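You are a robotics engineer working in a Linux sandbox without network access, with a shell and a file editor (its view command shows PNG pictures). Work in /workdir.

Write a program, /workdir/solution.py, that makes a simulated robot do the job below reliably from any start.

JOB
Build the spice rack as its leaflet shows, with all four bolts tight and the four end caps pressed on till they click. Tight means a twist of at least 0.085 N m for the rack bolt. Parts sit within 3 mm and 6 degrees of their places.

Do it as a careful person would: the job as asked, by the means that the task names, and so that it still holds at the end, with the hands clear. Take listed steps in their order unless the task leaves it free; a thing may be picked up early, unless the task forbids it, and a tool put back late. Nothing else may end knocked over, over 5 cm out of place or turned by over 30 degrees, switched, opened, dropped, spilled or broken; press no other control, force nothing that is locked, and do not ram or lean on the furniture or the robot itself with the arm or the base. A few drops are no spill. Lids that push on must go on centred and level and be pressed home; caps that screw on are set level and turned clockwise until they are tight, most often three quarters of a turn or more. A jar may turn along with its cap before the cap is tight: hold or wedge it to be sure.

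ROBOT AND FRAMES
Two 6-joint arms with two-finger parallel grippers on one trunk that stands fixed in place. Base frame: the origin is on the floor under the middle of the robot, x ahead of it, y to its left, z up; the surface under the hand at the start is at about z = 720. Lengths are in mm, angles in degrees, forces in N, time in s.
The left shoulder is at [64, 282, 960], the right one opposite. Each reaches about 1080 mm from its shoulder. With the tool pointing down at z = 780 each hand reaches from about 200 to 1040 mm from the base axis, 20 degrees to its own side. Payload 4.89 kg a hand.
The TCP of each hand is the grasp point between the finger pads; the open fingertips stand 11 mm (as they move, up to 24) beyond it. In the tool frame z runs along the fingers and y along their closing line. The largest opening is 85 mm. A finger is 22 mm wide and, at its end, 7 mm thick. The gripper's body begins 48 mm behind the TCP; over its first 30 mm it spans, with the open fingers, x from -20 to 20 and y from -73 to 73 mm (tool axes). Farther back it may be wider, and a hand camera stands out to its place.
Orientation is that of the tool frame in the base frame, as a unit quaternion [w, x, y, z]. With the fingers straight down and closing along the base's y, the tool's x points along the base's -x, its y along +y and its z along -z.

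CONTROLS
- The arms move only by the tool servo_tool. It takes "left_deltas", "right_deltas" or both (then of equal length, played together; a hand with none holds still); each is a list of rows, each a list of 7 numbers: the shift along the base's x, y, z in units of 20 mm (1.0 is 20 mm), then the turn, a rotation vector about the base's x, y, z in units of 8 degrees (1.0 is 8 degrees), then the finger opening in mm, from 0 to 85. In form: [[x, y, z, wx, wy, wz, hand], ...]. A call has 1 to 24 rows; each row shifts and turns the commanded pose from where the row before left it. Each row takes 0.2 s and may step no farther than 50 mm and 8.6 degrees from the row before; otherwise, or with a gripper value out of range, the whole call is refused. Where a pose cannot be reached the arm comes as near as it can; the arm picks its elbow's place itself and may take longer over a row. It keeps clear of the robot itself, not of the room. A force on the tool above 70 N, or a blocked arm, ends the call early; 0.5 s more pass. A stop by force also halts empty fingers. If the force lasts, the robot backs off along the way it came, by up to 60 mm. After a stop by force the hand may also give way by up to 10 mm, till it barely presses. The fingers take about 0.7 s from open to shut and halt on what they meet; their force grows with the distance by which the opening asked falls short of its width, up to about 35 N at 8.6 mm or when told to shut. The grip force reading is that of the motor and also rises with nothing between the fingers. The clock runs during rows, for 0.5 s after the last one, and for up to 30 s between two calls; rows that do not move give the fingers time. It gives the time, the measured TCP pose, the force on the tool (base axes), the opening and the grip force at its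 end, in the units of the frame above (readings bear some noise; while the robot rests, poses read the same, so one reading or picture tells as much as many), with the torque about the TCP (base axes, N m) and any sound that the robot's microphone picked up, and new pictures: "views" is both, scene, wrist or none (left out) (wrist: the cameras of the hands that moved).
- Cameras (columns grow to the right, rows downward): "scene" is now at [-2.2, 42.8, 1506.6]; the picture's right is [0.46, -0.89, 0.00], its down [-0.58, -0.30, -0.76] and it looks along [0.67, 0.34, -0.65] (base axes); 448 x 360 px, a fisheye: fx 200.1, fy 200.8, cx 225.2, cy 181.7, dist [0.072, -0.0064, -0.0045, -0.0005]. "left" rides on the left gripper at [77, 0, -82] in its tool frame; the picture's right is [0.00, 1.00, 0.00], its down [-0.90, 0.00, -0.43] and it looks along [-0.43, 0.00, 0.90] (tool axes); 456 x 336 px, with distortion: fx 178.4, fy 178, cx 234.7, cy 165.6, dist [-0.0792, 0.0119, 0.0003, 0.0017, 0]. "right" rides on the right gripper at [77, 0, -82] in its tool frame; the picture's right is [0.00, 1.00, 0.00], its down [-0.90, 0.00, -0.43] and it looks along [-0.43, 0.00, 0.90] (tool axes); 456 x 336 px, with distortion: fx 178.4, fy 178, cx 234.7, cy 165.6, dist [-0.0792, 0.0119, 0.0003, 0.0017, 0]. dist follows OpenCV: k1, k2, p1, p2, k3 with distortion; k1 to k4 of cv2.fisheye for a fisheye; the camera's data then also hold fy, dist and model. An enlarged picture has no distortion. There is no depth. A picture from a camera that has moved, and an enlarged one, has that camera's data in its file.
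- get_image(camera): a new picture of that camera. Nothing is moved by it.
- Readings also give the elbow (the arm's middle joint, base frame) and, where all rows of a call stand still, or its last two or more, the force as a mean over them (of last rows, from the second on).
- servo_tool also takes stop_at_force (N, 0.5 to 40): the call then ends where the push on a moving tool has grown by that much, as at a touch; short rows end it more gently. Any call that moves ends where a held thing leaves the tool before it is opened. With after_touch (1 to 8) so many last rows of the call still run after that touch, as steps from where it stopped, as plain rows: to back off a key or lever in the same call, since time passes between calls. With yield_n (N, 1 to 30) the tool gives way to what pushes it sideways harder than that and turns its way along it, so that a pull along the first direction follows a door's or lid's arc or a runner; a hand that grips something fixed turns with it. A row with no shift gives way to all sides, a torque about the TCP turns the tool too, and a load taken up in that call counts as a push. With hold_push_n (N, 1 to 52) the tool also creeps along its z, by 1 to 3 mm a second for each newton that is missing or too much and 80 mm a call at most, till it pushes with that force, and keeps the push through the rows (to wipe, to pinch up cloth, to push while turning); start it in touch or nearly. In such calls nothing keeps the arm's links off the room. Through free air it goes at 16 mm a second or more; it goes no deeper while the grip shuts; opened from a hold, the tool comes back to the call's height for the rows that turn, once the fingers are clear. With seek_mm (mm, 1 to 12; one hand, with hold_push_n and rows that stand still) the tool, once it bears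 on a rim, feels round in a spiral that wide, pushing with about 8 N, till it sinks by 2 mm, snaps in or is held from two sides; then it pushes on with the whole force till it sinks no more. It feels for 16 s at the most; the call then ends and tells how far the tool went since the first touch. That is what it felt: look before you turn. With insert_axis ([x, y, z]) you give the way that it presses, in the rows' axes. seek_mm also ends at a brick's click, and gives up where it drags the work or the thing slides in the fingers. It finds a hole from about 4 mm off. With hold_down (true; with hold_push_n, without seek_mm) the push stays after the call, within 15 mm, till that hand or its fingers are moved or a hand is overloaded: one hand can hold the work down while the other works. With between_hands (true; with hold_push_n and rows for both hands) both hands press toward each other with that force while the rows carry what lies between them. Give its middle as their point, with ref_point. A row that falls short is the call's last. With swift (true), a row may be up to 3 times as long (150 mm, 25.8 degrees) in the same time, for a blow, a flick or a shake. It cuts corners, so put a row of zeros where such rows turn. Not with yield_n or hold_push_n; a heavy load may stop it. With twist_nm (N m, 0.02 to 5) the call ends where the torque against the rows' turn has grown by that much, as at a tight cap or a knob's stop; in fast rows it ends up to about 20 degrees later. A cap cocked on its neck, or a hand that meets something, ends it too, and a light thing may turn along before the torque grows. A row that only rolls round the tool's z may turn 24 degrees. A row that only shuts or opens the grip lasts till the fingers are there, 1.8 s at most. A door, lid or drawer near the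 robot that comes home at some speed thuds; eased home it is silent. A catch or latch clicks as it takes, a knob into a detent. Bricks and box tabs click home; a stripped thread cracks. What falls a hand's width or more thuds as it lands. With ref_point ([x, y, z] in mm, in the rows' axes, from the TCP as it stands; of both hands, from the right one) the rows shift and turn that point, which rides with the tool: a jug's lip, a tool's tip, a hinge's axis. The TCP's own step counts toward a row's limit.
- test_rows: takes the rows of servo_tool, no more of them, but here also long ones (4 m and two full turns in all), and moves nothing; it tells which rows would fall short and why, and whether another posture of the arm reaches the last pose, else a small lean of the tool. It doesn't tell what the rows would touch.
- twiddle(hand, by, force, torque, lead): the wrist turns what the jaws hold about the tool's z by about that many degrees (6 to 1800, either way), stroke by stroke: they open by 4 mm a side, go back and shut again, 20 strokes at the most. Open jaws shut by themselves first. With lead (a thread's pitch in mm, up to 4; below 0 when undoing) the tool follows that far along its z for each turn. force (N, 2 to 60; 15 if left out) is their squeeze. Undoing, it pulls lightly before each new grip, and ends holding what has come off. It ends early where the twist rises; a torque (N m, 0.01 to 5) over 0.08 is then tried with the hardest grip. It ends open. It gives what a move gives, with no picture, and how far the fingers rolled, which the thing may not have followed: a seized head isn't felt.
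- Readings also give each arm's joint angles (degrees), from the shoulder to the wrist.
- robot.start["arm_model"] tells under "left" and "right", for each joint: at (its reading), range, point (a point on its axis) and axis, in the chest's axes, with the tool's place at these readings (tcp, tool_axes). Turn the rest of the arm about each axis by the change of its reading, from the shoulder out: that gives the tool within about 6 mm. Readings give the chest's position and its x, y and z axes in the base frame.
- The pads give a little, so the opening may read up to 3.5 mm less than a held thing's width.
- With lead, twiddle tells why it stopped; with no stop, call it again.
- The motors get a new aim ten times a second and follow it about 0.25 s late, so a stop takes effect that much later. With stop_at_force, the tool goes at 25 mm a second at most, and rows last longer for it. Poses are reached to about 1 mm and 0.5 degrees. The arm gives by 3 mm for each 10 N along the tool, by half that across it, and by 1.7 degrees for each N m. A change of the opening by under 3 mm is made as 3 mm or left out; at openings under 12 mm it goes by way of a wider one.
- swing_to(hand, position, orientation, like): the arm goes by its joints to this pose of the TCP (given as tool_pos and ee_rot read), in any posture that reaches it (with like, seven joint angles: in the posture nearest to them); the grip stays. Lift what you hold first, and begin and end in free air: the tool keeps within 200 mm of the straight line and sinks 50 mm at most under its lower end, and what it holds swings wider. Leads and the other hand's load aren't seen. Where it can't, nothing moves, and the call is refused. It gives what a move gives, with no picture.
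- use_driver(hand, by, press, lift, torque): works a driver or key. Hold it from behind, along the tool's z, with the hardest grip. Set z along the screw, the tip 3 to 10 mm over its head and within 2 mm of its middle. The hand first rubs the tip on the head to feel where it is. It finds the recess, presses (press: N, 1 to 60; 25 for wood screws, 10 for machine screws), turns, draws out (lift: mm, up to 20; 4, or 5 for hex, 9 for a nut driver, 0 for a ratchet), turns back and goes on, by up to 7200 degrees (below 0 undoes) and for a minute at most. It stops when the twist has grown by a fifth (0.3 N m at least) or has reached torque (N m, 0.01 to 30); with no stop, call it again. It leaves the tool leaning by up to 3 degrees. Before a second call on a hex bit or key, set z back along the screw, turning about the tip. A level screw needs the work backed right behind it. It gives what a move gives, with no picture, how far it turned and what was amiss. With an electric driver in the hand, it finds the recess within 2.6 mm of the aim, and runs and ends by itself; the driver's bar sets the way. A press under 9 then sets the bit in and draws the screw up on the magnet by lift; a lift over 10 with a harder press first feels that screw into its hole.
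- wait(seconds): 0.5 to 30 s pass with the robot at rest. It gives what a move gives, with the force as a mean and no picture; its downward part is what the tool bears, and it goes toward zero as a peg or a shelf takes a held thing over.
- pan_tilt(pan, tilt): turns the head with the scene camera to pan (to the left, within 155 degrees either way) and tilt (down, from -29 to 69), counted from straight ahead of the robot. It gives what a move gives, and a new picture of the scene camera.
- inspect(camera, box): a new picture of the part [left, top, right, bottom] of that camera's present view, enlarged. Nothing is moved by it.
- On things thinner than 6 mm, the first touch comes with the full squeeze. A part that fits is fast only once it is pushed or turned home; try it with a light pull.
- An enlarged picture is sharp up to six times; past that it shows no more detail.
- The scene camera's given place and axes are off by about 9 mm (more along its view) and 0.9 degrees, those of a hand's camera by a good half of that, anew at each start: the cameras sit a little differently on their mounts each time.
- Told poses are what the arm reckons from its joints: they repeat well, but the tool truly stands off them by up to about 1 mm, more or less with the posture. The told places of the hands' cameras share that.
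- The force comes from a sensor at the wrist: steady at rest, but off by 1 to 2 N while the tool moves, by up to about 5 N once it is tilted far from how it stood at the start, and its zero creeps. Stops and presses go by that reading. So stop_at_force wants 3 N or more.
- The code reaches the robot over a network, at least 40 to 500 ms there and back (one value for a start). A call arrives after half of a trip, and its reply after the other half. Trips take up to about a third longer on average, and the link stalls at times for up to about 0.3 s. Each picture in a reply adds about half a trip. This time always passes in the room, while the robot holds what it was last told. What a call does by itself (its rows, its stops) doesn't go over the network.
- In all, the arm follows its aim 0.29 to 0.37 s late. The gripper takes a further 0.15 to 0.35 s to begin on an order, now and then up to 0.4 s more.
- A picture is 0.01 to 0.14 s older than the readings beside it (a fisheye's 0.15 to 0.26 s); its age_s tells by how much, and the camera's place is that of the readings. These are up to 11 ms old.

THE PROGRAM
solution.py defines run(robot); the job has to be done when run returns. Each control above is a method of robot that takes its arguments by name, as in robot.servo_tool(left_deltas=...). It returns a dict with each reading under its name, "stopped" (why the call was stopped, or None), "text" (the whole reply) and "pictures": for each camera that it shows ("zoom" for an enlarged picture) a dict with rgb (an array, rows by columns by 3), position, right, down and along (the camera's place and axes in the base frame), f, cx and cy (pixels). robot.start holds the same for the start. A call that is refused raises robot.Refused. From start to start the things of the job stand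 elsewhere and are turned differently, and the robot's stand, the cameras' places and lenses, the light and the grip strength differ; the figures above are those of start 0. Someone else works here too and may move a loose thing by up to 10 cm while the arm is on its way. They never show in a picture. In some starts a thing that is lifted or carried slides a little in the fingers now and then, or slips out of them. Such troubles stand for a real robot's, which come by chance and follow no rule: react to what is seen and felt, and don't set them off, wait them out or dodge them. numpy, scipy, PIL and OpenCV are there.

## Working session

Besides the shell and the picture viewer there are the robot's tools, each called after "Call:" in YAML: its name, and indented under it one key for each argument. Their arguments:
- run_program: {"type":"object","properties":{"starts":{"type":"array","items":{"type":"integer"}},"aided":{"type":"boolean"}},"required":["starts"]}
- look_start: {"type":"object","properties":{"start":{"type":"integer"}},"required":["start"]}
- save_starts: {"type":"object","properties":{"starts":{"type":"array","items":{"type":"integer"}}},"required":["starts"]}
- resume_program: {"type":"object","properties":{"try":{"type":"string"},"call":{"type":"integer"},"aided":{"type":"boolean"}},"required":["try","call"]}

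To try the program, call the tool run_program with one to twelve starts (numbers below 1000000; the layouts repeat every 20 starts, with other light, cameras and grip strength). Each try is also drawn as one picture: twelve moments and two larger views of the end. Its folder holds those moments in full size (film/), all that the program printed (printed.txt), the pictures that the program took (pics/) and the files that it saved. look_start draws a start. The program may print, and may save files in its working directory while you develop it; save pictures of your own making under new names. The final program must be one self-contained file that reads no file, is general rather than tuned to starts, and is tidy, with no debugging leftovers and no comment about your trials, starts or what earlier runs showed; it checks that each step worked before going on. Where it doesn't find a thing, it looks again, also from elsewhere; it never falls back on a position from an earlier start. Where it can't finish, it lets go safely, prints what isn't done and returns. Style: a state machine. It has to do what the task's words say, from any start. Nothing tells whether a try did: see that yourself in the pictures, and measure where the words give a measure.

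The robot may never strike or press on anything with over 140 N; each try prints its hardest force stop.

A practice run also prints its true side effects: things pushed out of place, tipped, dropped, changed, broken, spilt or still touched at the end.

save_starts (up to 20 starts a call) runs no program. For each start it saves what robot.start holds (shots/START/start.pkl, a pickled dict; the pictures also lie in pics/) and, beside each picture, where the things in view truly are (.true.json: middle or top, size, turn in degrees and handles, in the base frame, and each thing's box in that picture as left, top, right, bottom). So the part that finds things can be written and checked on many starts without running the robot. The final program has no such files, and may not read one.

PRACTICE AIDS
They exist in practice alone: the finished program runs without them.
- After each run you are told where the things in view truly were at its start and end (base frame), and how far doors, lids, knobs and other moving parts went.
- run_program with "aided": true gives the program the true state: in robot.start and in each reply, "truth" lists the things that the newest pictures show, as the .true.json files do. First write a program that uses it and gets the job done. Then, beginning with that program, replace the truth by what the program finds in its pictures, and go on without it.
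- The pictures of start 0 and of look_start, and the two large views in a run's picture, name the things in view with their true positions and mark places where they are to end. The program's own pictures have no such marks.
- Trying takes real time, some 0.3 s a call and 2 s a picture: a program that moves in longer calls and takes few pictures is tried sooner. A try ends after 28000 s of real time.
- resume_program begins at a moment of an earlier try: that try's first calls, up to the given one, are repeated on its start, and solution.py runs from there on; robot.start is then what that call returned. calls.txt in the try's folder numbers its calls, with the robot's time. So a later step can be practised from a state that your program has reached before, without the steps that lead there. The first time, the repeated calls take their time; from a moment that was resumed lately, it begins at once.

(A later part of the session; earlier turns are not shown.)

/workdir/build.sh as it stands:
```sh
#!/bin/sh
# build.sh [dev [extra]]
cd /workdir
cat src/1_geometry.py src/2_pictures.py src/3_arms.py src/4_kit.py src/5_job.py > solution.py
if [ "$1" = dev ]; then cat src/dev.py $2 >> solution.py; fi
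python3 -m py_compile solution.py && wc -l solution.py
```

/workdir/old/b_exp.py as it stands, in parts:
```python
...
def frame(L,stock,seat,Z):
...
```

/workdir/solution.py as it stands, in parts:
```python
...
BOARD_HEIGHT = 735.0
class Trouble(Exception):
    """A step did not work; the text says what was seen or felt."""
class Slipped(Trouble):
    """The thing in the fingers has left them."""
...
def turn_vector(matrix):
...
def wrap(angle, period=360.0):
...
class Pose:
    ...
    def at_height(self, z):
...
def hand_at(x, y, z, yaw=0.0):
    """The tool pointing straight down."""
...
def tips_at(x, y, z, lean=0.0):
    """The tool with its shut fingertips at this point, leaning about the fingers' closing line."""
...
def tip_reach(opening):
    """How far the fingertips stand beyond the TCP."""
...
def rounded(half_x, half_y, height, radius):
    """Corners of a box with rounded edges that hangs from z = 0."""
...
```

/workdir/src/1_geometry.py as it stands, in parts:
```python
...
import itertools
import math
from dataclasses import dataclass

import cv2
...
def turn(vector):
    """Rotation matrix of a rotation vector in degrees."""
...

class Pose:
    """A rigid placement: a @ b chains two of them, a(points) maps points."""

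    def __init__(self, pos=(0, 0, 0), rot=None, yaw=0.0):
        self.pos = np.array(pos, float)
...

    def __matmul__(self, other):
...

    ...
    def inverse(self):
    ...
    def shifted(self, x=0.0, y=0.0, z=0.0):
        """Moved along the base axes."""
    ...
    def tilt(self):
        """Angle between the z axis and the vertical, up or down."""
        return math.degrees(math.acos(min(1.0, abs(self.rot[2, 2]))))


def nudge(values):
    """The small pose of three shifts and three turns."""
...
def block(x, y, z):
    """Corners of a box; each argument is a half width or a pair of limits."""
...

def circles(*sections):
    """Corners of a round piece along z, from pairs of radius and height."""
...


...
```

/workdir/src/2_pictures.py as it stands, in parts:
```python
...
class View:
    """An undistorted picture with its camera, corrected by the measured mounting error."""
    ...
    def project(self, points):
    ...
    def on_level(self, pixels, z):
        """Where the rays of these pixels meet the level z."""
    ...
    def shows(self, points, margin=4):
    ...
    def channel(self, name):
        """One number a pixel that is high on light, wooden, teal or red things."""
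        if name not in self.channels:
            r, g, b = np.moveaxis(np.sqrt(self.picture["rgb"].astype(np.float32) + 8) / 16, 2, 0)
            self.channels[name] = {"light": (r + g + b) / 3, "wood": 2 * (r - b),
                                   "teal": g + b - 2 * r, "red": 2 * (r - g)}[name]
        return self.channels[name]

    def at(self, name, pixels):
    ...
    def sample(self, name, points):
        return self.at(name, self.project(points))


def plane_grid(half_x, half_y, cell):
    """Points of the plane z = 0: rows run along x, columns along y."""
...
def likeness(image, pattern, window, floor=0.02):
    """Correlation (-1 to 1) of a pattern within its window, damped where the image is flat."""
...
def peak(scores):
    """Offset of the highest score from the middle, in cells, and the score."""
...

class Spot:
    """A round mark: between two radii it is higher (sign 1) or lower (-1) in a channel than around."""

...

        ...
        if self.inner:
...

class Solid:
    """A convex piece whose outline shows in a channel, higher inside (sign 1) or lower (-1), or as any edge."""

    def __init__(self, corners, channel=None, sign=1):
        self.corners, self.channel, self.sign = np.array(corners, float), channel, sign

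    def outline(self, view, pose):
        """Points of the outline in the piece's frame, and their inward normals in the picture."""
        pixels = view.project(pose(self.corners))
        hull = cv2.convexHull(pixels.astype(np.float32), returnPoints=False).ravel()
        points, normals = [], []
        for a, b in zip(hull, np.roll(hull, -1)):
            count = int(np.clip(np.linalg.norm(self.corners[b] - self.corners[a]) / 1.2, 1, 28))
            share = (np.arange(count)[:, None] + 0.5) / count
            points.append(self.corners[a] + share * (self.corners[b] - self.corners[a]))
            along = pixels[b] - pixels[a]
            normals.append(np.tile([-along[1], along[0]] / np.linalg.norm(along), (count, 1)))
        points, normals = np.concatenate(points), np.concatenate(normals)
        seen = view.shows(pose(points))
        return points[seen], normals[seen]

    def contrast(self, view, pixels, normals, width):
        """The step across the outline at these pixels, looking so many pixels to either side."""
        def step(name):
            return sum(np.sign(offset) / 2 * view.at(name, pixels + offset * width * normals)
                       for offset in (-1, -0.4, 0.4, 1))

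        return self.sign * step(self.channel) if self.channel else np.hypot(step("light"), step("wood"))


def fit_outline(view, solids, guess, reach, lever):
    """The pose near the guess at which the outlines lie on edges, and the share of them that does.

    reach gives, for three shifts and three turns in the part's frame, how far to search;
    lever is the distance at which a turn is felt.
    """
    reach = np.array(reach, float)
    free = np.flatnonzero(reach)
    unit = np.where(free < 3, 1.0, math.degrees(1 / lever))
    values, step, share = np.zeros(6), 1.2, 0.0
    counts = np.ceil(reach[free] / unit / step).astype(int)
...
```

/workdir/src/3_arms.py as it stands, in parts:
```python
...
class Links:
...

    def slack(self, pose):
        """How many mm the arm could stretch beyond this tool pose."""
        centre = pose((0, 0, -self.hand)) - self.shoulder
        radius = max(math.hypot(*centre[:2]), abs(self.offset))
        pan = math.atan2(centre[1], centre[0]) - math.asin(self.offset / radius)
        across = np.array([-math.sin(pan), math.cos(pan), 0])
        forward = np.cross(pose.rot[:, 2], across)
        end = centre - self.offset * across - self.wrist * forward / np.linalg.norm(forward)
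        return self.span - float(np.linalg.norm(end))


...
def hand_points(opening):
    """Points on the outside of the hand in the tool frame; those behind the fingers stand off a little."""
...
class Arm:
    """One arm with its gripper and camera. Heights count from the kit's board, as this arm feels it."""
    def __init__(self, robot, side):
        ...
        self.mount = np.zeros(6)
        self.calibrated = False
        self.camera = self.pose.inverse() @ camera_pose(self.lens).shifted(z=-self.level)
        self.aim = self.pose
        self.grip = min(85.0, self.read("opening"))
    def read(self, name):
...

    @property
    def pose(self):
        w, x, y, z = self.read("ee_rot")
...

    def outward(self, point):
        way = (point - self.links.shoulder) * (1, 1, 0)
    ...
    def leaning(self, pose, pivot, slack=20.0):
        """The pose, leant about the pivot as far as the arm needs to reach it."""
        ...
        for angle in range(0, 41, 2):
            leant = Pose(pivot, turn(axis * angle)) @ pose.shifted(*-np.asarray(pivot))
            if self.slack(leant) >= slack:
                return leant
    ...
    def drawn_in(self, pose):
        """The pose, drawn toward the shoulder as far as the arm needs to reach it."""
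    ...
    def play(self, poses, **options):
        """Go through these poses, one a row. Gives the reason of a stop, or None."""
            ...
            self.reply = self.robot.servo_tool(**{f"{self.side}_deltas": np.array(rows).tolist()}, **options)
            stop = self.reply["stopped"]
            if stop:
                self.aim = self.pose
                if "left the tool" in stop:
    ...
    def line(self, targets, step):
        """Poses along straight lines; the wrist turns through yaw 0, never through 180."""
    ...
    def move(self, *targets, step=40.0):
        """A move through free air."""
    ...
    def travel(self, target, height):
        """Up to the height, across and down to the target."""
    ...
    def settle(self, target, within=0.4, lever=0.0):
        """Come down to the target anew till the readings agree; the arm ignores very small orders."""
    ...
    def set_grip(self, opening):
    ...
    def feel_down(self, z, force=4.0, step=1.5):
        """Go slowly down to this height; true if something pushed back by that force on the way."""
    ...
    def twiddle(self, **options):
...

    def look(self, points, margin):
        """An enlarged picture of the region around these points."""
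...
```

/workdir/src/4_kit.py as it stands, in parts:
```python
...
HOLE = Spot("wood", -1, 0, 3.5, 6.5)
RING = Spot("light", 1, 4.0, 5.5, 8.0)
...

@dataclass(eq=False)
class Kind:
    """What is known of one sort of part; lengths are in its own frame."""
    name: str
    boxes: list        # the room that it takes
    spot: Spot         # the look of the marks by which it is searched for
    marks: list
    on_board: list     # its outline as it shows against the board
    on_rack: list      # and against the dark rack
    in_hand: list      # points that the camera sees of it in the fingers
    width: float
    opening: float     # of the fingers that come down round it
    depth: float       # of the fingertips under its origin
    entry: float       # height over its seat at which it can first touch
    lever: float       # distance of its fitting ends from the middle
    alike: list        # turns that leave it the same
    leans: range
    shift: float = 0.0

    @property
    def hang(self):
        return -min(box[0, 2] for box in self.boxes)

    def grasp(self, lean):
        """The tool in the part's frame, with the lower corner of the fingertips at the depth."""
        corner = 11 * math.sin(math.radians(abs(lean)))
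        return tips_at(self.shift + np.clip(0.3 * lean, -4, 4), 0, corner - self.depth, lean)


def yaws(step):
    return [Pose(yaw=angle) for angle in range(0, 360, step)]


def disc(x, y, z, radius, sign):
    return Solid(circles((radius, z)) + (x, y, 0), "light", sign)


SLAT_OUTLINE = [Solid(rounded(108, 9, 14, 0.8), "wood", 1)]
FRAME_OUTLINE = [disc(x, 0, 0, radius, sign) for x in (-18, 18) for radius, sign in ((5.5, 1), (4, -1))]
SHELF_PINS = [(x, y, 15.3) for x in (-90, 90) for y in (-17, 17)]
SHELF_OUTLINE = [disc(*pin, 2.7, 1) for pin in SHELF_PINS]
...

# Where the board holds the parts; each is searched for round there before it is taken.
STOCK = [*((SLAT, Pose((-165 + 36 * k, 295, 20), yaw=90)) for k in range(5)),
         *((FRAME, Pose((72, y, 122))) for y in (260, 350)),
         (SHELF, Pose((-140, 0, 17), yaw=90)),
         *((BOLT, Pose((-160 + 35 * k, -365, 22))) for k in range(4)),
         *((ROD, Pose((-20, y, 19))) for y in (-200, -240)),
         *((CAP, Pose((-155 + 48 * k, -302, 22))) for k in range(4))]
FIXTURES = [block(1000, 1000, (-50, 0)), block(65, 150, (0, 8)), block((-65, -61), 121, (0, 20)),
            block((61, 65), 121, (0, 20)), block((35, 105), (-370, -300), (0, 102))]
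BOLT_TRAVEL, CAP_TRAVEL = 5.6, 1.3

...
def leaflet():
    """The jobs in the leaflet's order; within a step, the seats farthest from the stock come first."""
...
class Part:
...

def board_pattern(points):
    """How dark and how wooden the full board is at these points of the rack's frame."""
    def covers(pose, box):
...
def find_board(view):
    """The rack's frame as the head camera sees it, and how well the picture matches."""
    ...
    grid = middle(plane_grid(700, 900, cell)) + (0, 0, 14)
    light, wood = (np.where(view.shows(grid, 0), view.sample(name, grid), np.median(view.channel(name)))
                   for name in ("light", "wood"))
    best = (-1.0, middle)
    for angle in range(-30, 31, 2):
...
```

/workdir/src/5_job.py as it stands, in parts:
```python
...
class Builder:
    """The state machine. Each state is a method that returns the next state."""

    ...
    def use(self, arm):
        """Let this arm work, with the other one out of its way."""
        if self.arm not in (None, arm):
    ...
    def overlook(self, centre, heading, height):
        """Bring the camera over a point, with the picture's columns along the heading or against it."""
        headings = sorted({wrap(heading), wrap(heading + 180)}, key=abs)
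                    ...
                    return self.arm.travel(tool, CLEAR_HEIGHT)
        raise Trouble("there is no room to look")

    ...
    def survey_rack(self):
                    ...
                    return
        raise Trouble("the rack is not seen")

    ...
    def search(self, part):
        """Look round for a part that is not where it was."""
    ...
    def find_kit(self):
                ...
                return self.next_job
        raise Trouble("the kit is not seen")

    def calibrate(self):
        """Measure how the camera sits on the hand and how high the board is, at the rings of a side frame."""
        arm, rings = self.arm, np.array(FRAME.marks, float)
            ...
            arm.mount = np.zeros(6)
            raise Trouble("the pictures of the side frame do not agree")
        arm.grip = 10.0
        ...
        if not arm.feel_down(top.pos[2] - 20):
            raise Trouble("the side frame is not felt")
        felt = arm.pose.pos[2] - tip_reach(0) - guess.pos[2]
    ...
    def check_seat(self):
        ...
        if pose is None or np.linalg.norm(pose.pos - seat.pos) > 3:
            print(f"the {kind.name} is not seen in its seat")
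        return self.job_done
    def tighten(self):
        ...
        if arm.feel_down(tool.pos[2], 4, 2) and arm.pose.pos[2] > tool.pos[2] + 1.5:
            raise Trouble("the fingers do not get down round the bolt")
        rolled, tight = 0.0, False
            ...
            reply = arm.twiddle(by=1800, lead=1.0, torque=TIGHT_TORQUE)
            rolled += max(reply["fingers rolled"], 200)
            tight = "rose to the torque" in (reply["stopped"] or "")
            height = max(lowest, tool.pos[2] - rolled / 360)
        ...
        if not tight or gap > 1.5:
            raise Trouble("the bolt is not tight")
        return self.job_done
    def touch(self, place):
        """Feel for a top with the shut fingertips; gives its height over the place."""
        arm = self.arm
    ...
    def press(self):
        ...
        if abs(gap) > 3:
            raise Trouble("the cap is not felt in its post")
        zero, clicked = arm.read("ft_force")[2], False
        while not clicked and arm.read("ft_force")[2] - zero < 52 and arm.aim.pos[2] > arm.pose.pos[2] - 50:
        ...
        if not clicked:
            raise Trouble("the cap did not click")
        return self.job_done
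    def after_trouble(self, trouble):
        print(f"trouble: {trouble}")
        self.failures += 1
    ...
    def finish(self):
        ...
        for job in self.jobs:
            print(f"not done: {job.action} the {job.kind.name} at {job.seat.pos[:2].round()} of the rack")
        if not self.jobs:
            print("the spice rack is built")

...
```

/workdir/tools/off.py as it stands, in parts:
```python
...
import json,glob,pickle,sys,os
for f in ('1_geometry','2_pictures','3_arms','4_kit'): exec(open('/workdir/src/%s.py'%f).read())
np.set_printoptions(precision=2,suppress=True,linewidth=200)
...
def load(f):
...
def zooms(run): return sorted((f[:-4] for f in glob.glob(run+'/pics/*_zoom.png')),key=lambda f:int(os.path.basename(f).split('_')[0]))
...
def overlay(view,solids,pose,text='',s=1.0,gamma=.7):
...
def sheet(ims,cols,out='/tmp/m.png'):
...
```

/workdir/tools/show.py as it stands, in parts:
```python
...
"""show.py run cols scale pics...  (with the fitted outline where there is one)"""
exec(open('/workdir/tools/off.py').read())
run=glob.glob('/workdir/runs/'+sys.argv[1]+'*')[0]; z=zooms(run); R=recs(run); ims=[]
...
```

View /tmp/m.png

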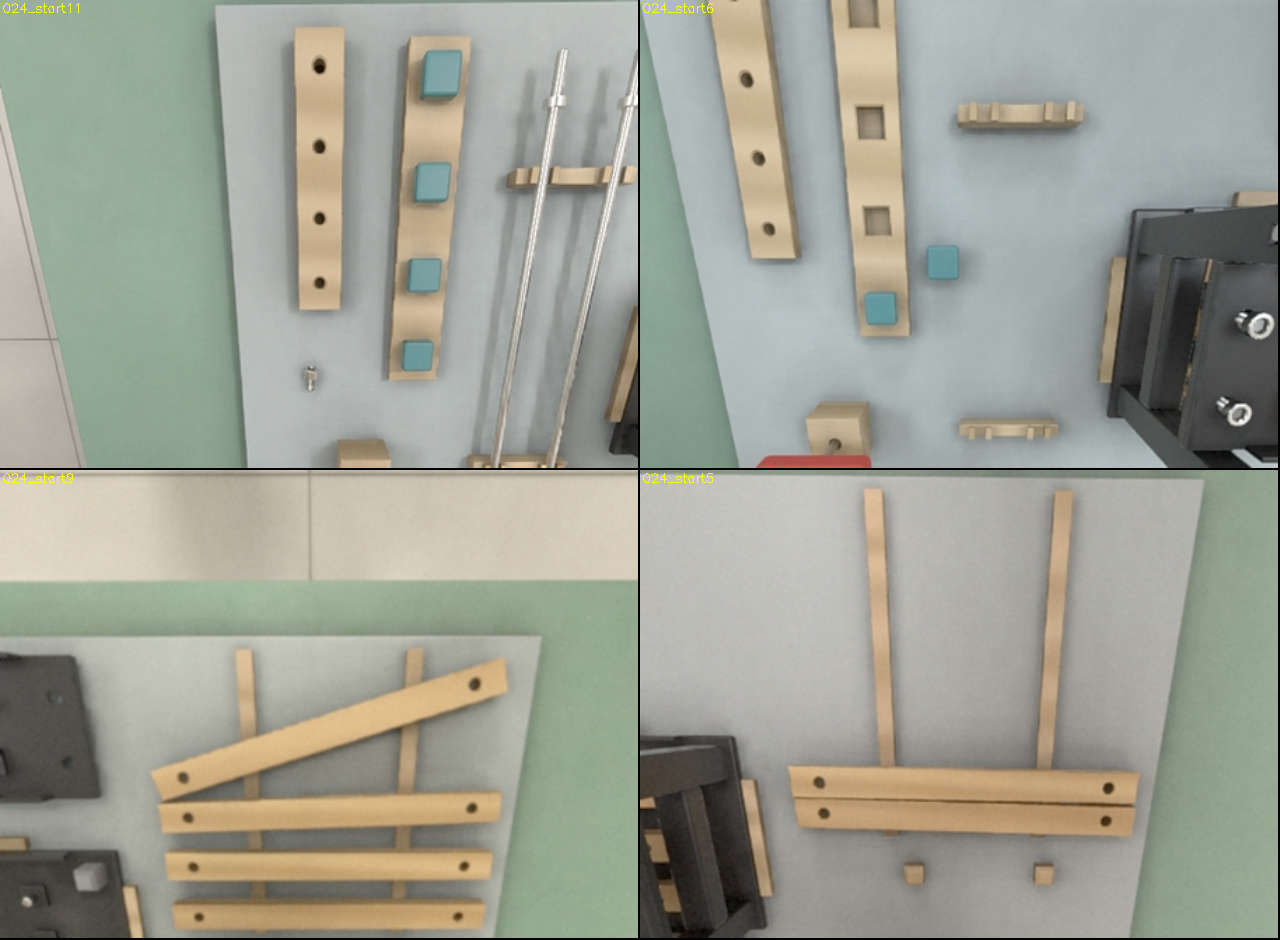

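```bash
cd /workdir && python3 - <<'E'
exec(open('tools/off.py').read())
z=zooms('runs/025_start1'); v=View(load(z[9]),735.1,np.array([-2.17,4.55,-1.73,-0.09,-0.43,0.07]))
# front face of the nearer frame: plane y = -20+350+9.25
c=Pose((660+72,-20+350+9.25,122),turn([90,0,0]))
g=plane_grid(70,130,0.25)
im=cv2.remap(v.picture['rgb'],v.project(c(g)).astype(np.float32),None,cv2.INTER_CUBIC)
im=(255*(im/255.)**.6).astype(np.uint8); im=np.ascontiguousarray(im.transpose(1,0,2)[::-1])[320:]
for zz in range(-120,41,10):
    r=int((130-zz)*4)-320; cv2.line(im,(270,r),(290,r),(255,0,0)); cv2.putText(im,str(zz),(292,r+4),0,.35,(255,255,0))
for x in range(-60,61,10):
    q=int((x+70)*4); cv2.line(im,(q,90),(q,100),(255,0,0))
sheet([im],1)
E
```

```text
(no output)
```

View /tmp/m.png

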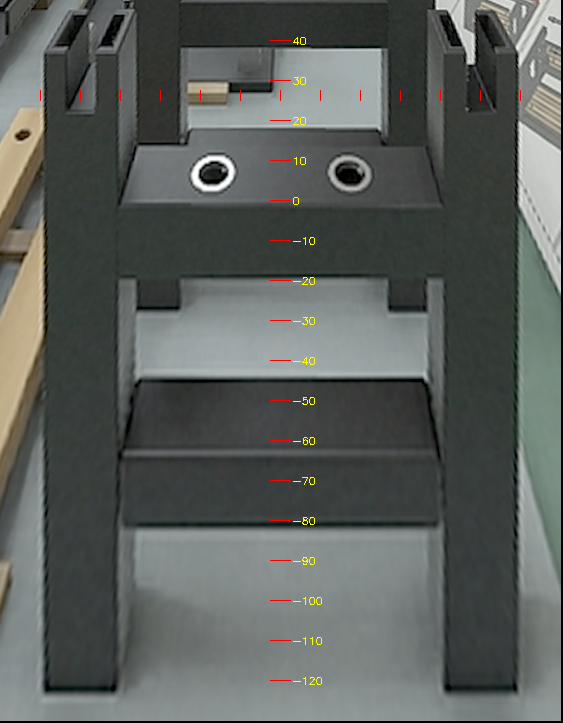

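```bash
cd /workdir && ls shots | head -30; python3 - <<'E'
import json,glob,collections
names=collections.Counter()
for f in glob.glob('shots/*/pics/*.true.json'):
    d=json.load(open(f)); d=d if isinstance(d,list) else d.get('things',d)
    for t in d: names[t['name']]+=1
print(names)
E
python3 - <<'E'
exec(open('/workdir/tools/off.py').read())
ims=[]
for s,c in ((4,(710,-20)),(6,(610,130)),(9,(810,-70)),(12,(710,30))):
    z=zooms('/workdir/runs/024_start%d'%s); v=View(load(z[0]),735.)
    im=overlay(v,[],None,str(s),1.5)
    b=Pose((*c,0))
    box=block((165,300),(-170,170),(-15,200))
    for i in range(8):
        for j in range(i):
            if bin(i^j).count('1')==1:
                p,q=(v.project(b(box[[i,j]]))*1.5).astype(int); cv2.line(im,tuple(map(int,p)),tuple(map(int,q)),(255,0,0),1)
    ims.append(im)
sheet(ims,2)
E
```

```text
0
1
10
11
12
13
14
15
16
17
18
19
2
3
4
5
6
7
8
9
Counter({'bamboo slat': 300, 'end cap': 216, 'side frame': 120, 'guard rod': 120, 'rack bolt': 87, 'upper shelf': 60, 'red hex key': 27, 'spice rack base': 24, 'spice rack board': 6})
```

View /tmp/m.png

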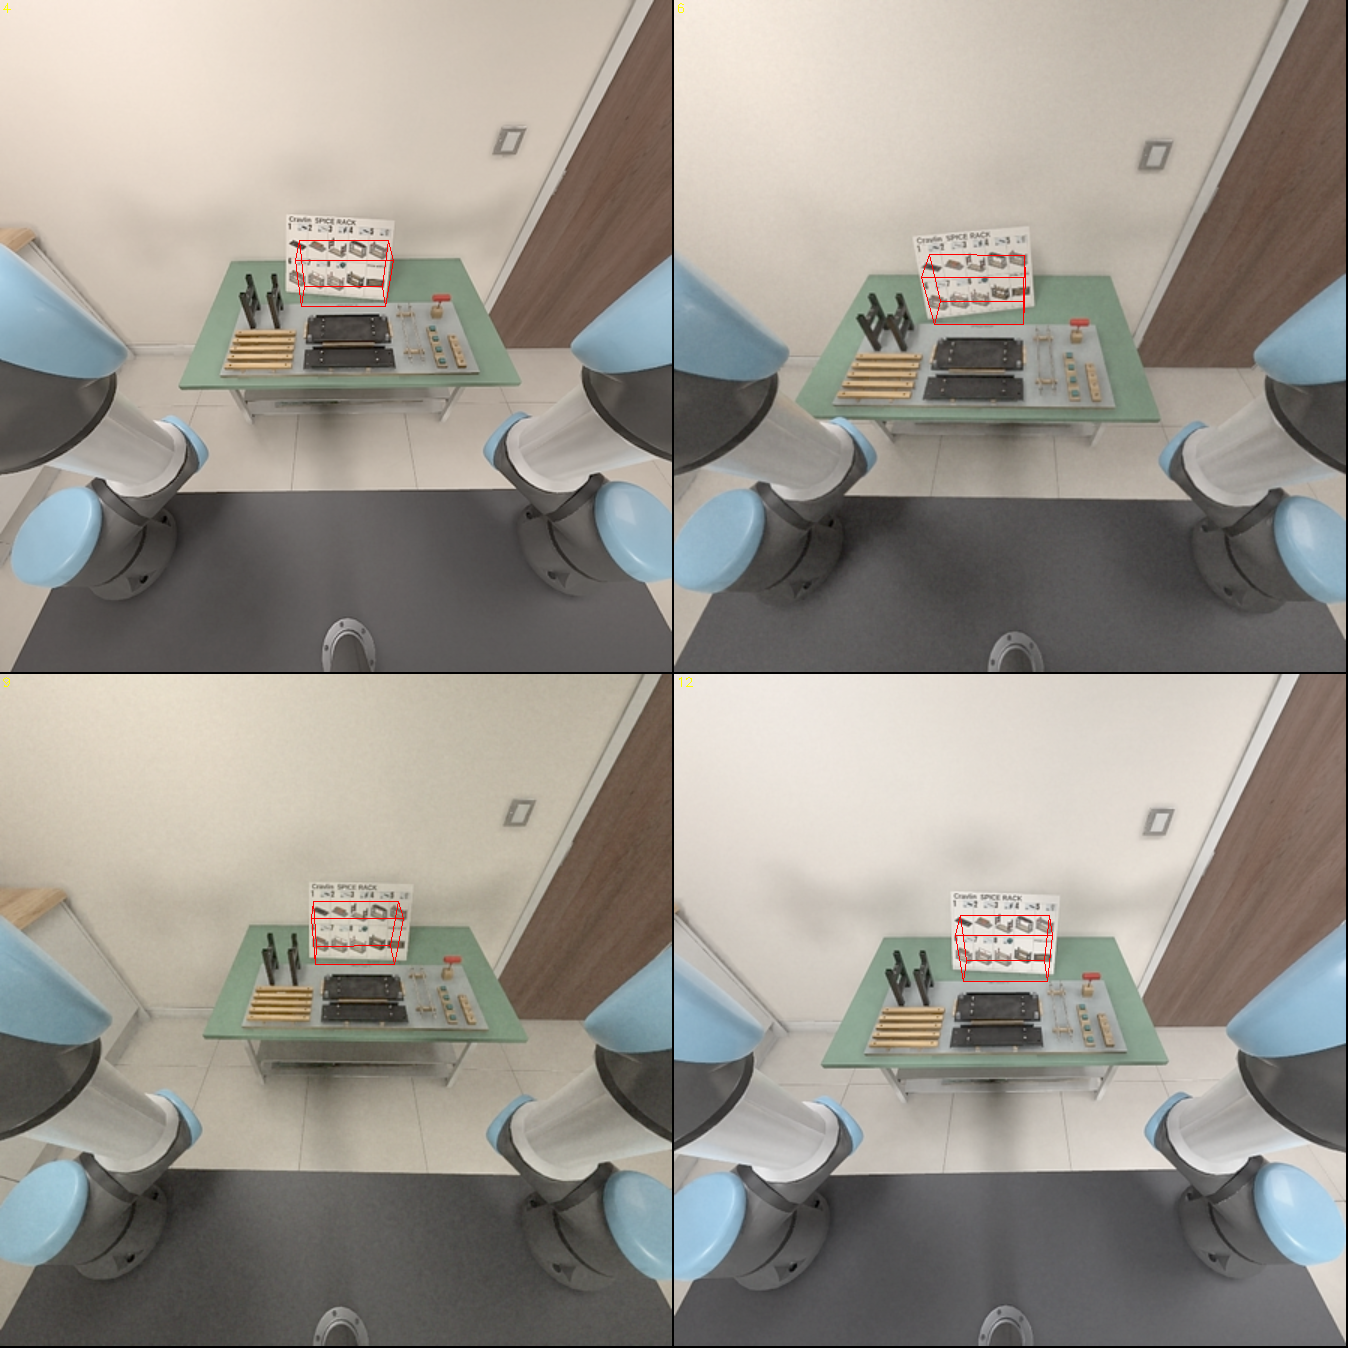

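```bash
cd /workdir && mkdir -p old && cp -r src old/src_025 && python3 - <<'E'
import re
p='src/1_geometry.py'; s=open(p).read()
s=s.replace("from dataclasses import dataclass\n","from dataclasses import dataclass, field, replace\n")
s=s.replace('''    @property
    def yaw(self):''','''    def turned(self, pivot, vector):
        """Turned about a point by a rotation vector in the base axes."""
        return Pose(pivot, turn(vector)) @ self.shifted(*-np.asarray(pivot))

    @property
    def heading(self):
        """Heading of the x axis."""
        return math.degrees(math.atan2(self.rot[1, 0], self.rot[0, 0]))

    @property
    def yaw(self):''')
s=s.replace('''        """Angle between the z axis and the vertical, up or down."""
        return math.degrees(math.acos(min(1.0, abs(self.rot[2, 2]))))''','''        """How far the z axis is from pointing straight down."""
        return math.degrees(math.acos(np.clip(-self.rot[2, 2], -1, 1)))''')
s=s.replace('''class Pose:
''','''def apart(a, b):
    """Level distance of two points."""
    return math.hypot(a[0] - b[0], a[1] - b[1])


class Pose:
''')
s=s.replace('''def circles(*sections):''','''def lattice(box, spacing):
    """Points that fill a box."""
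    axes = [np.linspace(low, high, math.ceil((high - low) / spacing) + 1) for low, high in zip(box[0], box[-1])]
    return np.array(list(itertools.product(*axes)))


def circles(*sections):''')
open(p,'w').write(s)

p='src/2_pictures.py'; s=open(p).read()
s=s.replace('''        """One number a pixel that is high on light, wooden, teal or red things."""
        if name not in self.channels:
            r, g, b = np.moveaxis(np.sqrt(self.picture["rgb"].astype(np.float32) + 8) / 16, 2, 0)
            self.channels[name] = {"light": (r + g + b) / 3, "wood": 2 * (r - b),
                                   "teal": g + b - 2 * r, "red": 2 * (r - g)}[name]
        return self.channels[name]
''','''        """One number a pixel that is high on light, wooden, teal or glinting things."""
        if not self.channels:
            r, g, b = np.moveaxis(np.sqrt(self.picture["rgb"].astype(np.float32) + 8) / 16, 2, 0)
            light = (r + g + b) / 3
            glints = cv2.GaussianBlur(np.abs(light - cv2.GaussianBlur(light, (0, 0), 2)), (0, 0), 1.5)
            self.channels = {"light": light, "wood": 2 * (r - b), "teal": g + b - 2 * r, "glint": 4 * glints}
        return self.channels[name]
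''')
s=s.replace('''        return self.at(name, self.project(points))
''','''        """The channel at these points; its median where they are out of the picture."""
        return np.where(self.shows(points, 0), self.at(name, self.project(points)), np.median(self.channel(name)))
''')
a=s.index('class Spot:')
s=s[:a]+'''class Solid:
    """A convex piece that is higher (sign 1) or lower (-1) in a channel than what lies behind it."""

    def __init__(self, corners, channel, sign=1):
        self.corners, self.channel, self.sign = np.array(corners, float), channel, sign

    def outline(self, view, pose):
        """Points of the outline in the piece's frame, their pixels and their inward normals in the picture."""
        pixels = view.project(pose(self.corners))
        starts = cv2.convexHull(pixels.astype(np.float32), returnPoints=False).ravel()
        ends = np.roll(starts, -1)
        sides = self.corners[ends] - self.corners[starts]
        counts = np.clip(np.linalg.norm(sides, axis=1) / 1.2, 1, 28).astype(int)
        side = np.repeat(np.arange(len(sides)), counts)
        shares = np.concatenate([(np.arange(count) + 0.5) / count for count in counts])
        points = self.corners[starts][side] + shares[:, None] * sides[side]
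        normals = (pixels[ends] - pixels[starts])[side, ::-1] * (-1, 1)
        return points, view.project(pose(points)), normals / np.linalg.norm(normals, axis=1, keepdims=True)

    def contrast(self, view, pixels, normals, width):
        """The step across the outline at these pixels; on glinting steel any step in colour counts."""
        def step(name):
            return sum(np.sign(offset) / 2 * view.at(name, pixels + offset * width * normals)
                       for offset in (-1, -0.4, 0.4, 1))

        return np.hypot(step("light"), step("wood")) if self.channel == "glint" else self.sign * step(self.channel)


def disc(x, y, z, radius, sign):
    return Solid(circles((radius, z)) + (x, y, 0), "light", sign)


def corners_of(solids):
    return np.concatenate([solid.corners for solid in solids])


def middle_of(solids):
    corners = corners_of(solids)
    return (corners.min(0) + corners.max(0)) / 2


def search_pattern(view, solids, guess, reach, turns):
    """Poses on the guess's level at which the picture is like the solids seen from above, with scores, best first."""
    cell = 0.5 if reach <= 45 else 1.0
    middle = guess(middle_of(solids))
    pieces = [(guess(solid.corners) - middle) / cell for solid in solids]
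    span = np.linalg.norm(np.concatenate(pieces)[:, :2], axis=1).max()
    rim, count, first = round(3.5 / cell), round(reach / cell), solids[0]
    half = math.ceil(span) + rim
    image = first.sign * view.sample(first.channel, middle + plane_grid(half + count, half + count, 1) * cell)
    best, angles = np.full((2, 2 * count + 1, 2 * count + 1), -1.0)
    for angle in np.linspace(-turns, turns, 2 * math.ceil(math.radians(turns) * span / 2) + 1):
        pattern = np.zeros((2 * half + 1, 2 * half + 1), np.uint8)
        for solid, piece in zip(solids, pieces):
            hull = cv2.convexHull(np.rint((Pose(yaw=angle)(piece)[:, 1::-1] + half) * 16).astype(np.int32))
            cv2.fillConvexPoly(pattern, hull, 255 * (solid.sign == first.sign), cv2.LINE_8, 4)
        window = cv2.dilate(pattern, cv2.getStructuringElement(cv2.MORPH_ELLIPSE, (2 * rim + 1, 2 * rim + 1)))
        scores = likeness(image, pattern, window > 0)
        angles[scores > best] = angle
        best = np.maximum(best, scores)
    found = []
    for _ in range(6):
        i, j = np.unravel_index(best.argmax(), best.shape)
        pose = guess.turned(middle, (0, 0, angles[i, j])).shifted((i - count) * cell, (j - count) * cell)
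        found.append((pose, float(best[i, j])))
        cv2.circle(best, (int(j), int(i)), int(12 / cell), -1.0, -1)
    return found


def edges_of(view, solids, pose):
    """For each solid, those points of its outline that the picture shows and no like solid covers."""
    outlines = [solid.outline(view, pose) for solid in solids]
    for solid, (points, pixels, normals) in zip(solids, outlines):
        free = view.shows(pose(points))
        for other, (_, rim, inward) in zip(solids, outlines):
            if other is not solid and other.sign == solid.sign:
                free &= ((pixels - 2 * normals) @ inward.T < (rim * inward).sum(1)).any(1)
        if free.any():
            yield solid, points[free], pixels[free], normals[free]


@dataclass
class Fit:
    pose: Pose
    share: float = 0.0    # of the outline that lies on edges
    score: float = 0.0


def fit_outline(views, solids, guess, reach):
    """The pose near the guess at which the outlines of the solids lie on edges in the pictures.

    reach gives how far to search, for three shifts and three turns in level axes with x along the part.
    """
    axes = Pose(guess(middle_of(solids)), yaw=guess.heading)
    local = axes.inverse() @ guess
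    levers = [np.linalg.norm(np.delete(local(corners_of(solids)), k, 1), axis=1).max() for k in range(3)]
    free = np.flatnonzero(reach)
    unit = np.r_[1, 1, 1, np.degrees(1 / np.array(levers))][free]
    reach = np.array(reach, float)[free]
    values, step, fit = np.zeros(6), 1.2, Fit(guess)
    while np.prod(2 * (counts := np.ceil(reach / unit / step)) + 1) > 9000:
        step *= 1.15
    while step > 0.03:
        trials = np.stack(np.meshgrid(*(np.arange(-n, n + 1) for n in counts)), -1).reshape(-1, len(free)) * step * unit
        nudged = [axes @ nudge(values + 0.1 * np.eye(6)[k]) @ local for k in free]
        steps = []
        for view in views:
            for solid, points, pixels, normals in edges_of(view, solids, fit.pose):
                slopes = np.array([view.project(pose(points)) - pixels for pose in nudged]) / 0.1
                scale = view.f / np.linalg.norm(fit.pose(points) - view.camera.pos, axis=1, keepdims=True)
                width = np.maximum(1.3 * max(step, 0.3) * scale, 1.5)
                steps.append(solid.contrast(view, pixels + np.tensordot(trials, slopes, 1), normals, width))
        if not steps:
            return Fit(guess)
        steps = np.concatenate(steps, 1)
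        scores = np.arcsinh(steps / 0.05).mean(1)
        best = np.argmax(scores - 0.03 * (((values[free] + trials) / reach) ** 2).sum(1))
        values[free] += trials[best]
        fit = Fit(axes @ nudge(values) @ local, float((steps[best] > 0.03).mean()), float(scores[best]))
        step, counts = step / 1.7, np.full(len(free), 3 if len(free) < 4 else 2)
    return fit


class Spot:
    """A round mark: between two radii it is higher (sign 1) or lower (-1) in a channel than around."""

    def __init__(self, channel, sign, inner, outer, window):
        self.channel, self.sign = channel, sign
        self.inner, self.outer, self.window = inner, outer, window

    def solids(self, marks):
        edges = [(self.outer, self.sign), (self.inner, -self.sign)]
        return [Solid(circles((radius, 0)) + mark, self.channel, sign)
                for mark in marks for radius, sign in edges if radius]

    def find(self, view, pose, reach):
        """The mark's middle, within reach of the pose in its xy plane, or None."""
        if not view.shows(pose(plane_grid(self.outer, self.outer, self.outer))).all():
            return None
        cell = 0.25
        radius = np.linalg.norm(plane_grid(self.window, self.window, cell), axis=-1)
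        pattern = np.clip((self.outer - radius) / cell + 0.5, 0, 1)
        if self.inner:
            pattern *= np.clip((radius - self.inner) / cell + 0.5, 0, 1)
        image = view.sample(self.channel, pose(plane_grid(reach + self.window, reach + self.window, cell)))
        offset, score = peak(likeness(image, self.sign * pattern, radius <= self.window))
        if score < 0.55 or np.abs(offset).max() * cell > reach - 0.2:
            return None
        return pose([*offset * cell, 0])

    def sightings(self, view, marks, pose, reach=2.0):
        """Pairs of a mark and where it is seen, for the marks that are seen."""
        seen = [(mark, self.find(view, pose @ Pose(mark), reach)) for mark in marks]
        return [(np.array(mark, float), point) for mark, point in seen if point is not None]


def fit_marks(pairs, pose):
    """The pose, shifted and turned on its level, that lays the marks on their sightings, and the mean miss."""
    marks, points = (np.array(side) for side in zip(*pairs))

    def misses(v):
        return ((pose @ Pose((v[0], v[1], 0), yaw=v[2]))(marks) - points)[:, :2].ravel()

    v = least_squares(lambda v: np.r_[misses(v), 0.01 * v], np.zeros(3), loss="soft_l1", f_scale=0.3).x
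    return pose @ Pose((v[0], v[1], 0), yaw=v[2]), float(np.sqrt(np.mean(misses(v) ** 2)))


'''
open(p,'w').write(s)

p='src/3_arms.py'; s=open(p).read()
s=s.replace('''    def slack(self, pose):
        """How many mm the arm could stretch beyond this tool pose."""
        centre = pose((0, 0, -self.hand)) - self.shoulder
        radius = max(math.hypot(*centre[:2]), abs(self.offset))
        pan = math.atan2(centre[1], centre[0]) - math.asin(self.offset / radius)
        across = np.array([-math.sin(pan), math.cos(pan), 0])
        forward = np.cross(pose.rot[:, 2], across)
        end = centre - self.offset * across - self.wrist * forward / np.linalg.norm(forward)
        return self.span - float(np.linalg.norm(end))
''','''    def wrist_joints(self, pose):
        """The middles of the three wrist joints at this tool pose, from the hand back."""
        centre = pose((0, 0, -self.hand))
        x, y, _ = centre - self.shoulder
        pan = math.atan2(y, x) - math.asin(self.offset / max(math.hypot(x, y), abs(self.offset)))
        across = np.array([-math.sin(pan), math.cos(pan), 0])
        forward = np.cross(pose.rot[:, 2], across)
        bend = centre - self.wrist * forward / np.linalg.norm(forward)
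        return np.array([centre, bend, bend - self.offset * across])

    def slack(self, pose):
        """How many mm the arm could stretch beyond this tool pose."""
        return self.span - float(np.linalg.norm(self.wrist_joints(pose)[-1] - self.shoulder))
''')
s=s.replace('''    def outward(self, point):''','''    def wrist_joints(self, pose):
        return self.links.wrist_joints(pose.shifted(z=self.level)) - (0, 0, self.level)

    def outward(self, point):''')
s=s.replace('''            leant = Pose(pivot, turn(axis * angle)) @ pose.shifted(*-np.asarray(pivot))
''','''            leant = pose.turned(pivot, axis * angle)
''')
s=s.replace('''        self.calibrated = False
''','''        self.calibrated = False
        self.clicks = 0
''')
s=s.replace('''            stop = self.reply["stopped"]
            if stop:
''','''            self.clicks += bool(re.search("heard:.*(snap|click)", self.reply["text"]))
            if stop := self.reply["stopped"]:
''')
s=s.replace('''    def look(self, points, margin):''','''    def frames(self, tool, point):
        """Whether the camera has the point well in its picture, clear of the hand, at this tool pose."""
        x, y, z = (tool @ self.camera).inverse()(point)
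        return abs(x) < 0.9 * z and -0.8 * z < y < 0.25 * z

    def look(self, points, margin):''')
open(p,'w').write(s)
p='src/1_geometry.py'; s=open(p).read()
s=s.replace("import math\n","import math\nimport re\n"); open(p,'w').write(s)
E
grep -n "import" src/1_geometry.py
```

```text
1:import functools
2:import itertools
3:import math
4:import re
5:from dataclasses import dataclass, field, replace
7:import cv2
8:import numpy as np
9:from scipy.optimize import least_squares
10:from scipy.spatial.transform import Rotation
```

```bash
cd /workdir && python3 - <<'E'
p='src/2_pictures.py'; s=open(p).read()
s=s.replace("np.full(len(free), 3 if len(free) < 4 else 2)","np.full(len(free), 3 if len(free) < 4 else 2 if len(free) < 6 else 1)")
open(p,'w').write(s)
p='src/3_arms.py'; s=open(p).read()
a=s.index('    def frames(self, tool, point):'); b=s.index('    def look(self')
s=s[:a]+s[b:]
open(p,'w').write(s)

p='src/4_kit.py'; s=open(p).read()
a=s.index('@dataclass(eq=False)\nclass Kind'); b=s.index('# Where the board holds')
s=s[:a]+'''@dataclass(eq=False)
class Rest:
    """One way in which a part can lie."""
    roll: float        # about its x axis
    height: float      # of its origin over what it lies on
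    period: int        # turn about the vertical after which it looks the same
    outline: list
    use: str = "bare"  # "held" in its holder, "bare" on any level top, "tip" where it must be tipped over first

    @functools.cached_property
    def pose(self):
        """The part over the point on which it lies."""
        rot = turn([self.roll, 0, 0])
        x, y, _ = rot @ middle_of(self.outline)
        return Pose((-x, -y, self.height), rot)

    @functools.cached_property
    def size(self):
        return np.ptp(self.pose(corners_of(self.outline)), axis=0)


@dataclass(eq=False)
class Grasp:
    tool: Pose         # in the part's frame
    width: float
    opening: float     # of the fingers as they come down
    cost: float = 0.0


@dataclass(eq=False)
class Kind:
    """What is known of one sort of part; lengths are in its own frame."""
    name: str
    boxes: list        # the room that it takes
    rests: list        # the first is that in its holder
    on_rack: list      # its outline against the dark rack
    in_hand: list      # points that the camera sees of it in the fingers
    entry: float       # height over its seat at which it can first touch
    leeway: float      # height over its seat up to which it may be let go
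    lever: float       # distance of its fitting ends from the middle
    alike: list        # turns that leave it the same
    grasps: list       # of the upright part
    rescues: list = field(default_factory=list)  # grasps that turn it from one rest to another
    drop: float = 0.0  # height from which a rescue lets it slide into its holder

    @functools.cached_property
    def points(self):
        return np.concatenate([lattice(box, 9) for box in self.boxes])


def yaws(step):
    return [Pose(yaw=angle) for angle in range(0, 360, step)]


def grasps(width, openings, *tools):
    return [Grasp(tool, width, opening, 20 * k) for k, opening in enumerate(openings) for tool in tools]


def from_above(width, openings, depth, leans, shifts=(0,)):
    """Grasps with the lower corner of the fingertips at the depth; the first opening and shift are preferred."""
    found = []
    for lean, shift in itertools.product(leans, shifts):
        tool = tips_at(shift + np.clip(0.3 * lean, -4, 4), 0, 11 * math.sin(math.radians(abs(lean))) - depth, lean)
        for grasp in grasps(width, openings, tool @ Pose((0, 0, tip_reach(0) - tip_reach(width)))):
            found.append(replace(grasp, cost=grasp.cost + 0.4 * abs(shift - shifts[0])))
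    return found


def rod_piece(radius, start, end):
    return Solid(circles((radius, start), (radius, end))[:, [2, 0, 1]], "glint")


SLAT_BODY = [Solid(rounded(108, 9, 14, 0.8), "wood")]
SLAT_HOLES = HOLE.solids([(-90, 0, 0), (90, 0, 0)])
SLAT = Kind("slat", [block(108, 9, (-14, 0))],
            [Rest(0, 14, 180, SLAT_BODY + SLAT_HOLES), Rest(90, 9, 180, SLAT_BODY, "tip")],
            SLAT_BODY, in_hand=[(-108, 0, 0), (-50, 0, 0)], entry=11, leeway=5.5, lever=90, alike=yaws(180),
            grasps=from_above(18, (27, 22), 7, range(-16, 1, 4), (-6, -45, 45, -85, 85)))

FRAME_RINGS = [(-18, 0, 0), (18, 0, 0)]
FRAME_BARS = [block(41, 9.25, (-18, 0)), block(41, 9.25, (-82, -64))]
FRAME_POSTS = [block(9.25, 9.25, (-122, 23)) + (x, 0, 0) for x in (-50, 50)]
FRAME_PRONGS = [block(2.9, 9.25, (23, 38)) + (x, 0, 0) for x in (-56.35, -43.65, 43.65, 56.35)]
FRAME_BODY = [Solid(box, "light", -1) for box in FRAME_BARS + FRAME_POSTS + FRAME_PRONGS]
FRAME = Kind("side frame", FRAME_BARS + [block(9.25, 9.25, (-122, 38)) + (x, 0, 0) for x in (-50, 50)],
             [Rest(0, 122, 180, RING.solids(FRAME_RINGS)), Rest(90, 9.25, 360, FRAME_BODY)],
             RING.solids(FRAME_RINGS), in_hand=[(18, 0, 0), (-50, 0, 38)], entry=22, leeway=6, lever=50,
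             alike=yaws(180), grasps=from_above(18.5, (36,), 17, range(-24, 25, 3)),
             rescues=grasps(18.5, (32, 24), *(Pose((x, 0, 0), yaw=90) @ tool for x in (-50, 50) for tool in (
                 tips_at(-1.5, 0, 19, 30), tips_at(5, 0, -41, 90), tips_at(-5, 0, -41, -90)))))

SHELF_PINS = [(x, y, 15.3) for x in (-90, 90) for y in (-17, 17)]
SHELF_TOPS = [disc(*pin, 2.7, 1) for pin in SHELF_PINS]
SHELF_BOXES = [block(148.5, 39.5, (-9, 0)), block(121, (-39.5, -36.5), (0, 12)), block(121, (36.5, 39.5), (0, 12))]
SHELF_BODY = [Solid(box, "light", -1) for box in SHELF_BOXES]
SHELF = Kind("upper shelf", SHELF_BOXES, [Rest(0, 9, 180, SHELF_TOPS, "held"), Rest(0, 9, 180, SHELF_BODY + SHELF_TOPS)],
             SHELF_TOPS, in_hand=SHELF_PINS[:2], entry=44, leeway=6, lever=135, alike=yaws(180),
             grasps=from_above(79, (85,), 2, range(-12, 1, 4), (0, -45, 45)))

BOLT_BODY = [Solid(circles((5, 0), (5, -6)), "glint"), Solid(circles((3, -6), (3, -16.5), (2.5, -17)), "glint")]
BOLT = Kind("bolt", [block(5, 5, (-6, 0)), block(3, 3, (-17, -6))],
            [Rest(0, 6, 1, [Solid(circles((4.8, 0)), "wood", -1)], "held"), Rest(77, 6.2, 360, BOLT_BODY),
             Rest(180, 0, 1, BOLT_BODY[::-1], "tip")],
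            [disc(0, 0, 0, 4.7, 1), disc(0, 0, 0, 3.0, -1)], in_hand=[(0, 0, 0), (0, 0, -17)], entry=5.5, leeway=1.2,
            lever=0, alike=yaws(15), grasps=from_above(10, (18, 14), 5.2, range(0, 19, 3)), drop=6.5,
            rescues=grasps(10, (20, 14), tips_at(-5.2, 0, -7.05, 25), tips_at(4.4, 0, -4, 77), tips_at(-4.4, 0, -4, -77)))

ROD_COLLARS = [rod_piece(6, 120.3 * end, 124.5 * end) for end in (-1, 1)]
ROD_ENDS = ROD_COLLARS + [rod_piece(3, a * end, b * end) for a, b in ((70, 119), (126, 144.5)) for end in (-1, 1)]
ROD = Kind("guard rod", [block(144.5, 3, 3)],
           [Rest(0, 6, 180, ROD_ENDS, "held"), Rest(0, 6, 180, [rod_piece(3, -144.5, 144.5), *ROD_COLLARS])],
           ROD_ENDS, in_hand=[(-140, 0, 0), (-100, 0, 0)], entry=18, leeway=4.5, lever=130,
           alike=[flip @ Pose(rot=turn([roll, 0, 0])) for flip in yaws(180) for roll in range(-25, 26, 5)],
           grasps=from_above(6, (15, 12), 5, [0], (-30, 0, 30, -60, 60)))

CAP_TOP = [Solid(rounded(9.25, 9.25, 11.6, 1.5), "teal")]
CAP_BODY = CAP_TOP + [Solid(block(7, 7, (-19, -11.6)), "teal")]
CAP = Kind("end cap", [block(9.25, 9.25, (-19, 0))],
           [Rest(0, 11.6, 90, CAP_TOP, "held"), Rest(0, 19, 90, CAP_BODY), Rest(90, 9.25, 360, CAP_BODY),
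            Rest(180, 0, 90, CAP_BODY)],
           CAP_TOP, in_hand=[(0, 0, 0), (0, 0, -19)], entry=6, leeway=3, lever=10, alike=yaws(90),
           grasps=from_above(18.5, (29, 23), 8.5, range(-21, 22, 3)),
           rescues=grasps(18.5, (29, 23), tips_at(-1.5, 0, -8, 30), tips_at(1.5, 0, -7, -150), tips_at(5, 0, -5.8, 90),
                          tips_at(-5, 0, -5.8, -90), tips_at(0, 0, -3, 180)))

'''+s[b:]
a=s.index('FIXTURES = '); b=s.index('BOLT_TRAVEL, CAP_TRAVEL')
s=s[:a]+'''BOARD = block((-190, 148), 418, (-15, 0))
FIXTURES = [BOARD, block(1000, 1000, (-80, -15)),                                                   # table
            block((170, 400), 270, (0, 100)), block((210, 400), 270, (0, 330)),                     # leaflet
            block(65, 150, (0, 8)), *(block(2, 121, (0, 20)) + (x, 0, 0) for x in (-63, 63)),       # base
            block((-76, -67), 90, (0, 14)), *(block(40, 5, (0, 14)) + (0, y, 0) for y in (-157, 157)),
            *(block((-183, -3), 5, (0, 6)) + (0, y, 0) for y in (245, 345)),                        # holders
            *(block((-183, -97), 6, (0, 8)) + (0, y, 0) for y in (-60, 60)),
            *(block(7, 7, (0, 14)) + (x, y, 0) for x in (22, 122) for y in (260, 350)),
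            *(block(4, (-255, -187), (0, 22)) + (x, 0, 0) for x in (-110, 70)),
            block((-178, -40), (-378, -353), (0, 16)), block((-174, 5), (-318, -287), (0, 10.4)),
            block((50, 90), (-353, -317), (0, 45)), block((35, 105), (-370, -300), (45, 102))]      # hex key
'''+s[b:]
a=s.index('@dataclass(eq=False)\nclass Part'); b=s.index('def board_pattern')
s=s[:a]+s[b:]
s=s.replace('''    light, wood = (np.where(view.shows(grid, 0), view.sample(name, grid), np.median(view.channel(name)))
                   for name in ("light", "wood"))
''','''    light, wood = view.sample("light", grid), view.sample("wood", grid)
''')
open(p,'w').write(s)
E
cat > src/5_bench.py <<'E'
# ---------------------------------------------------------------- the bench

@dataclass(eq=False)
class Part:
    kind: Kind
    pose: Pose
    rest: Rest
    home: Pose             # its place in its holder
    seat: Pose = None      # in the rack, once it is fitted
    state: str = "stock"   # "stock", "astray", "missing" (to be searched for) or "lost"
    failed: list = field(default_factory=list)  # grasps that did not work on it

    @property
    def outline(self):
        return (self.rest if self.rest.roll else self.kind.rests[0]).outline


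@dataclass
class Plan:
    """An arm's way with a part: the grasp, and the part's pose at the start and the goal as that grasp counts it."""
    arm: Arm
    part: Part
    grasp: Grasp
    start: Pose
    goal: Pose
    rest: Rest = None      # at the goal, if that is not the part's seat


class Bench:
    """Where the board, the rack and the parts are known to be, and the ways of moving the parts among them."""

    def __init__(self, pose):
        self.board = self.rack = pose
        self.aligned = False
        self.parts = [Part(kind, pose @ place, kind.rests[0], pose @ place) for kind, place in STOCK]

    def move_board(self, pose):
        for part in self.parts:
            part.pose = part.home = pose @ self.board.inverse() @ part.home
        self.board = self.rack = pose

    def place_of(self, part):
        return self.rack @ part.seat if part.seat else part.pose

    def loose(self, kind, *states):
        return [part for part in self.parts if part.kind is kind and not part.seat and part.state in states]

    def known(self, without):
        return [part for part in self.parts if part is not without and part.state in ("stock", "astray")]

    def taken(self, part, pose):
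        """Whether another part of this kind is known to lie there."""
        middle = middle_of(part.kind.on_rack)
        places = [self.place_of(other)(middle) for other in self.known(part) if other.kind is part.kind]
        return any(apart(place, pose(middle)) < 8 and abs(place[2] - pose(middle)[2]) < 60 for place in places)

    def distance(self, points, without=None):
        """The least distance of these points from the known things; below zero within them."""
        least = math.inf
        things = [(self.board, FIXTURES), *((self.place_of(part), part.kind.boxes) for part in self.known(without))]
        for pose, boxes in things:
            x, y, z = pose.inverse()(points).T
            for (x0, y0, z0), *_, (x1, y1, z1) in boxes:
                least = min(least, np.maximum.reduce([x0 - x, x - x1, y0 - y, y - y1, z0 - z, z - z1]).min())
        return least

    def has_room(self, arm, tool, opening, margin, without=None):
        """Whether hand and wrist can come straight down to this pose."""
        if self.distance(arm.wrist_joints(tool), without) < 65:
            return False
        points = hand_points(round(opening))
        return all(self.distance(tool.shifted(z=z)(points), without) > margin for z in (0, 20, 45, 80))

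    @staticmethod
    def holds(arm, kind, pose, grasp):
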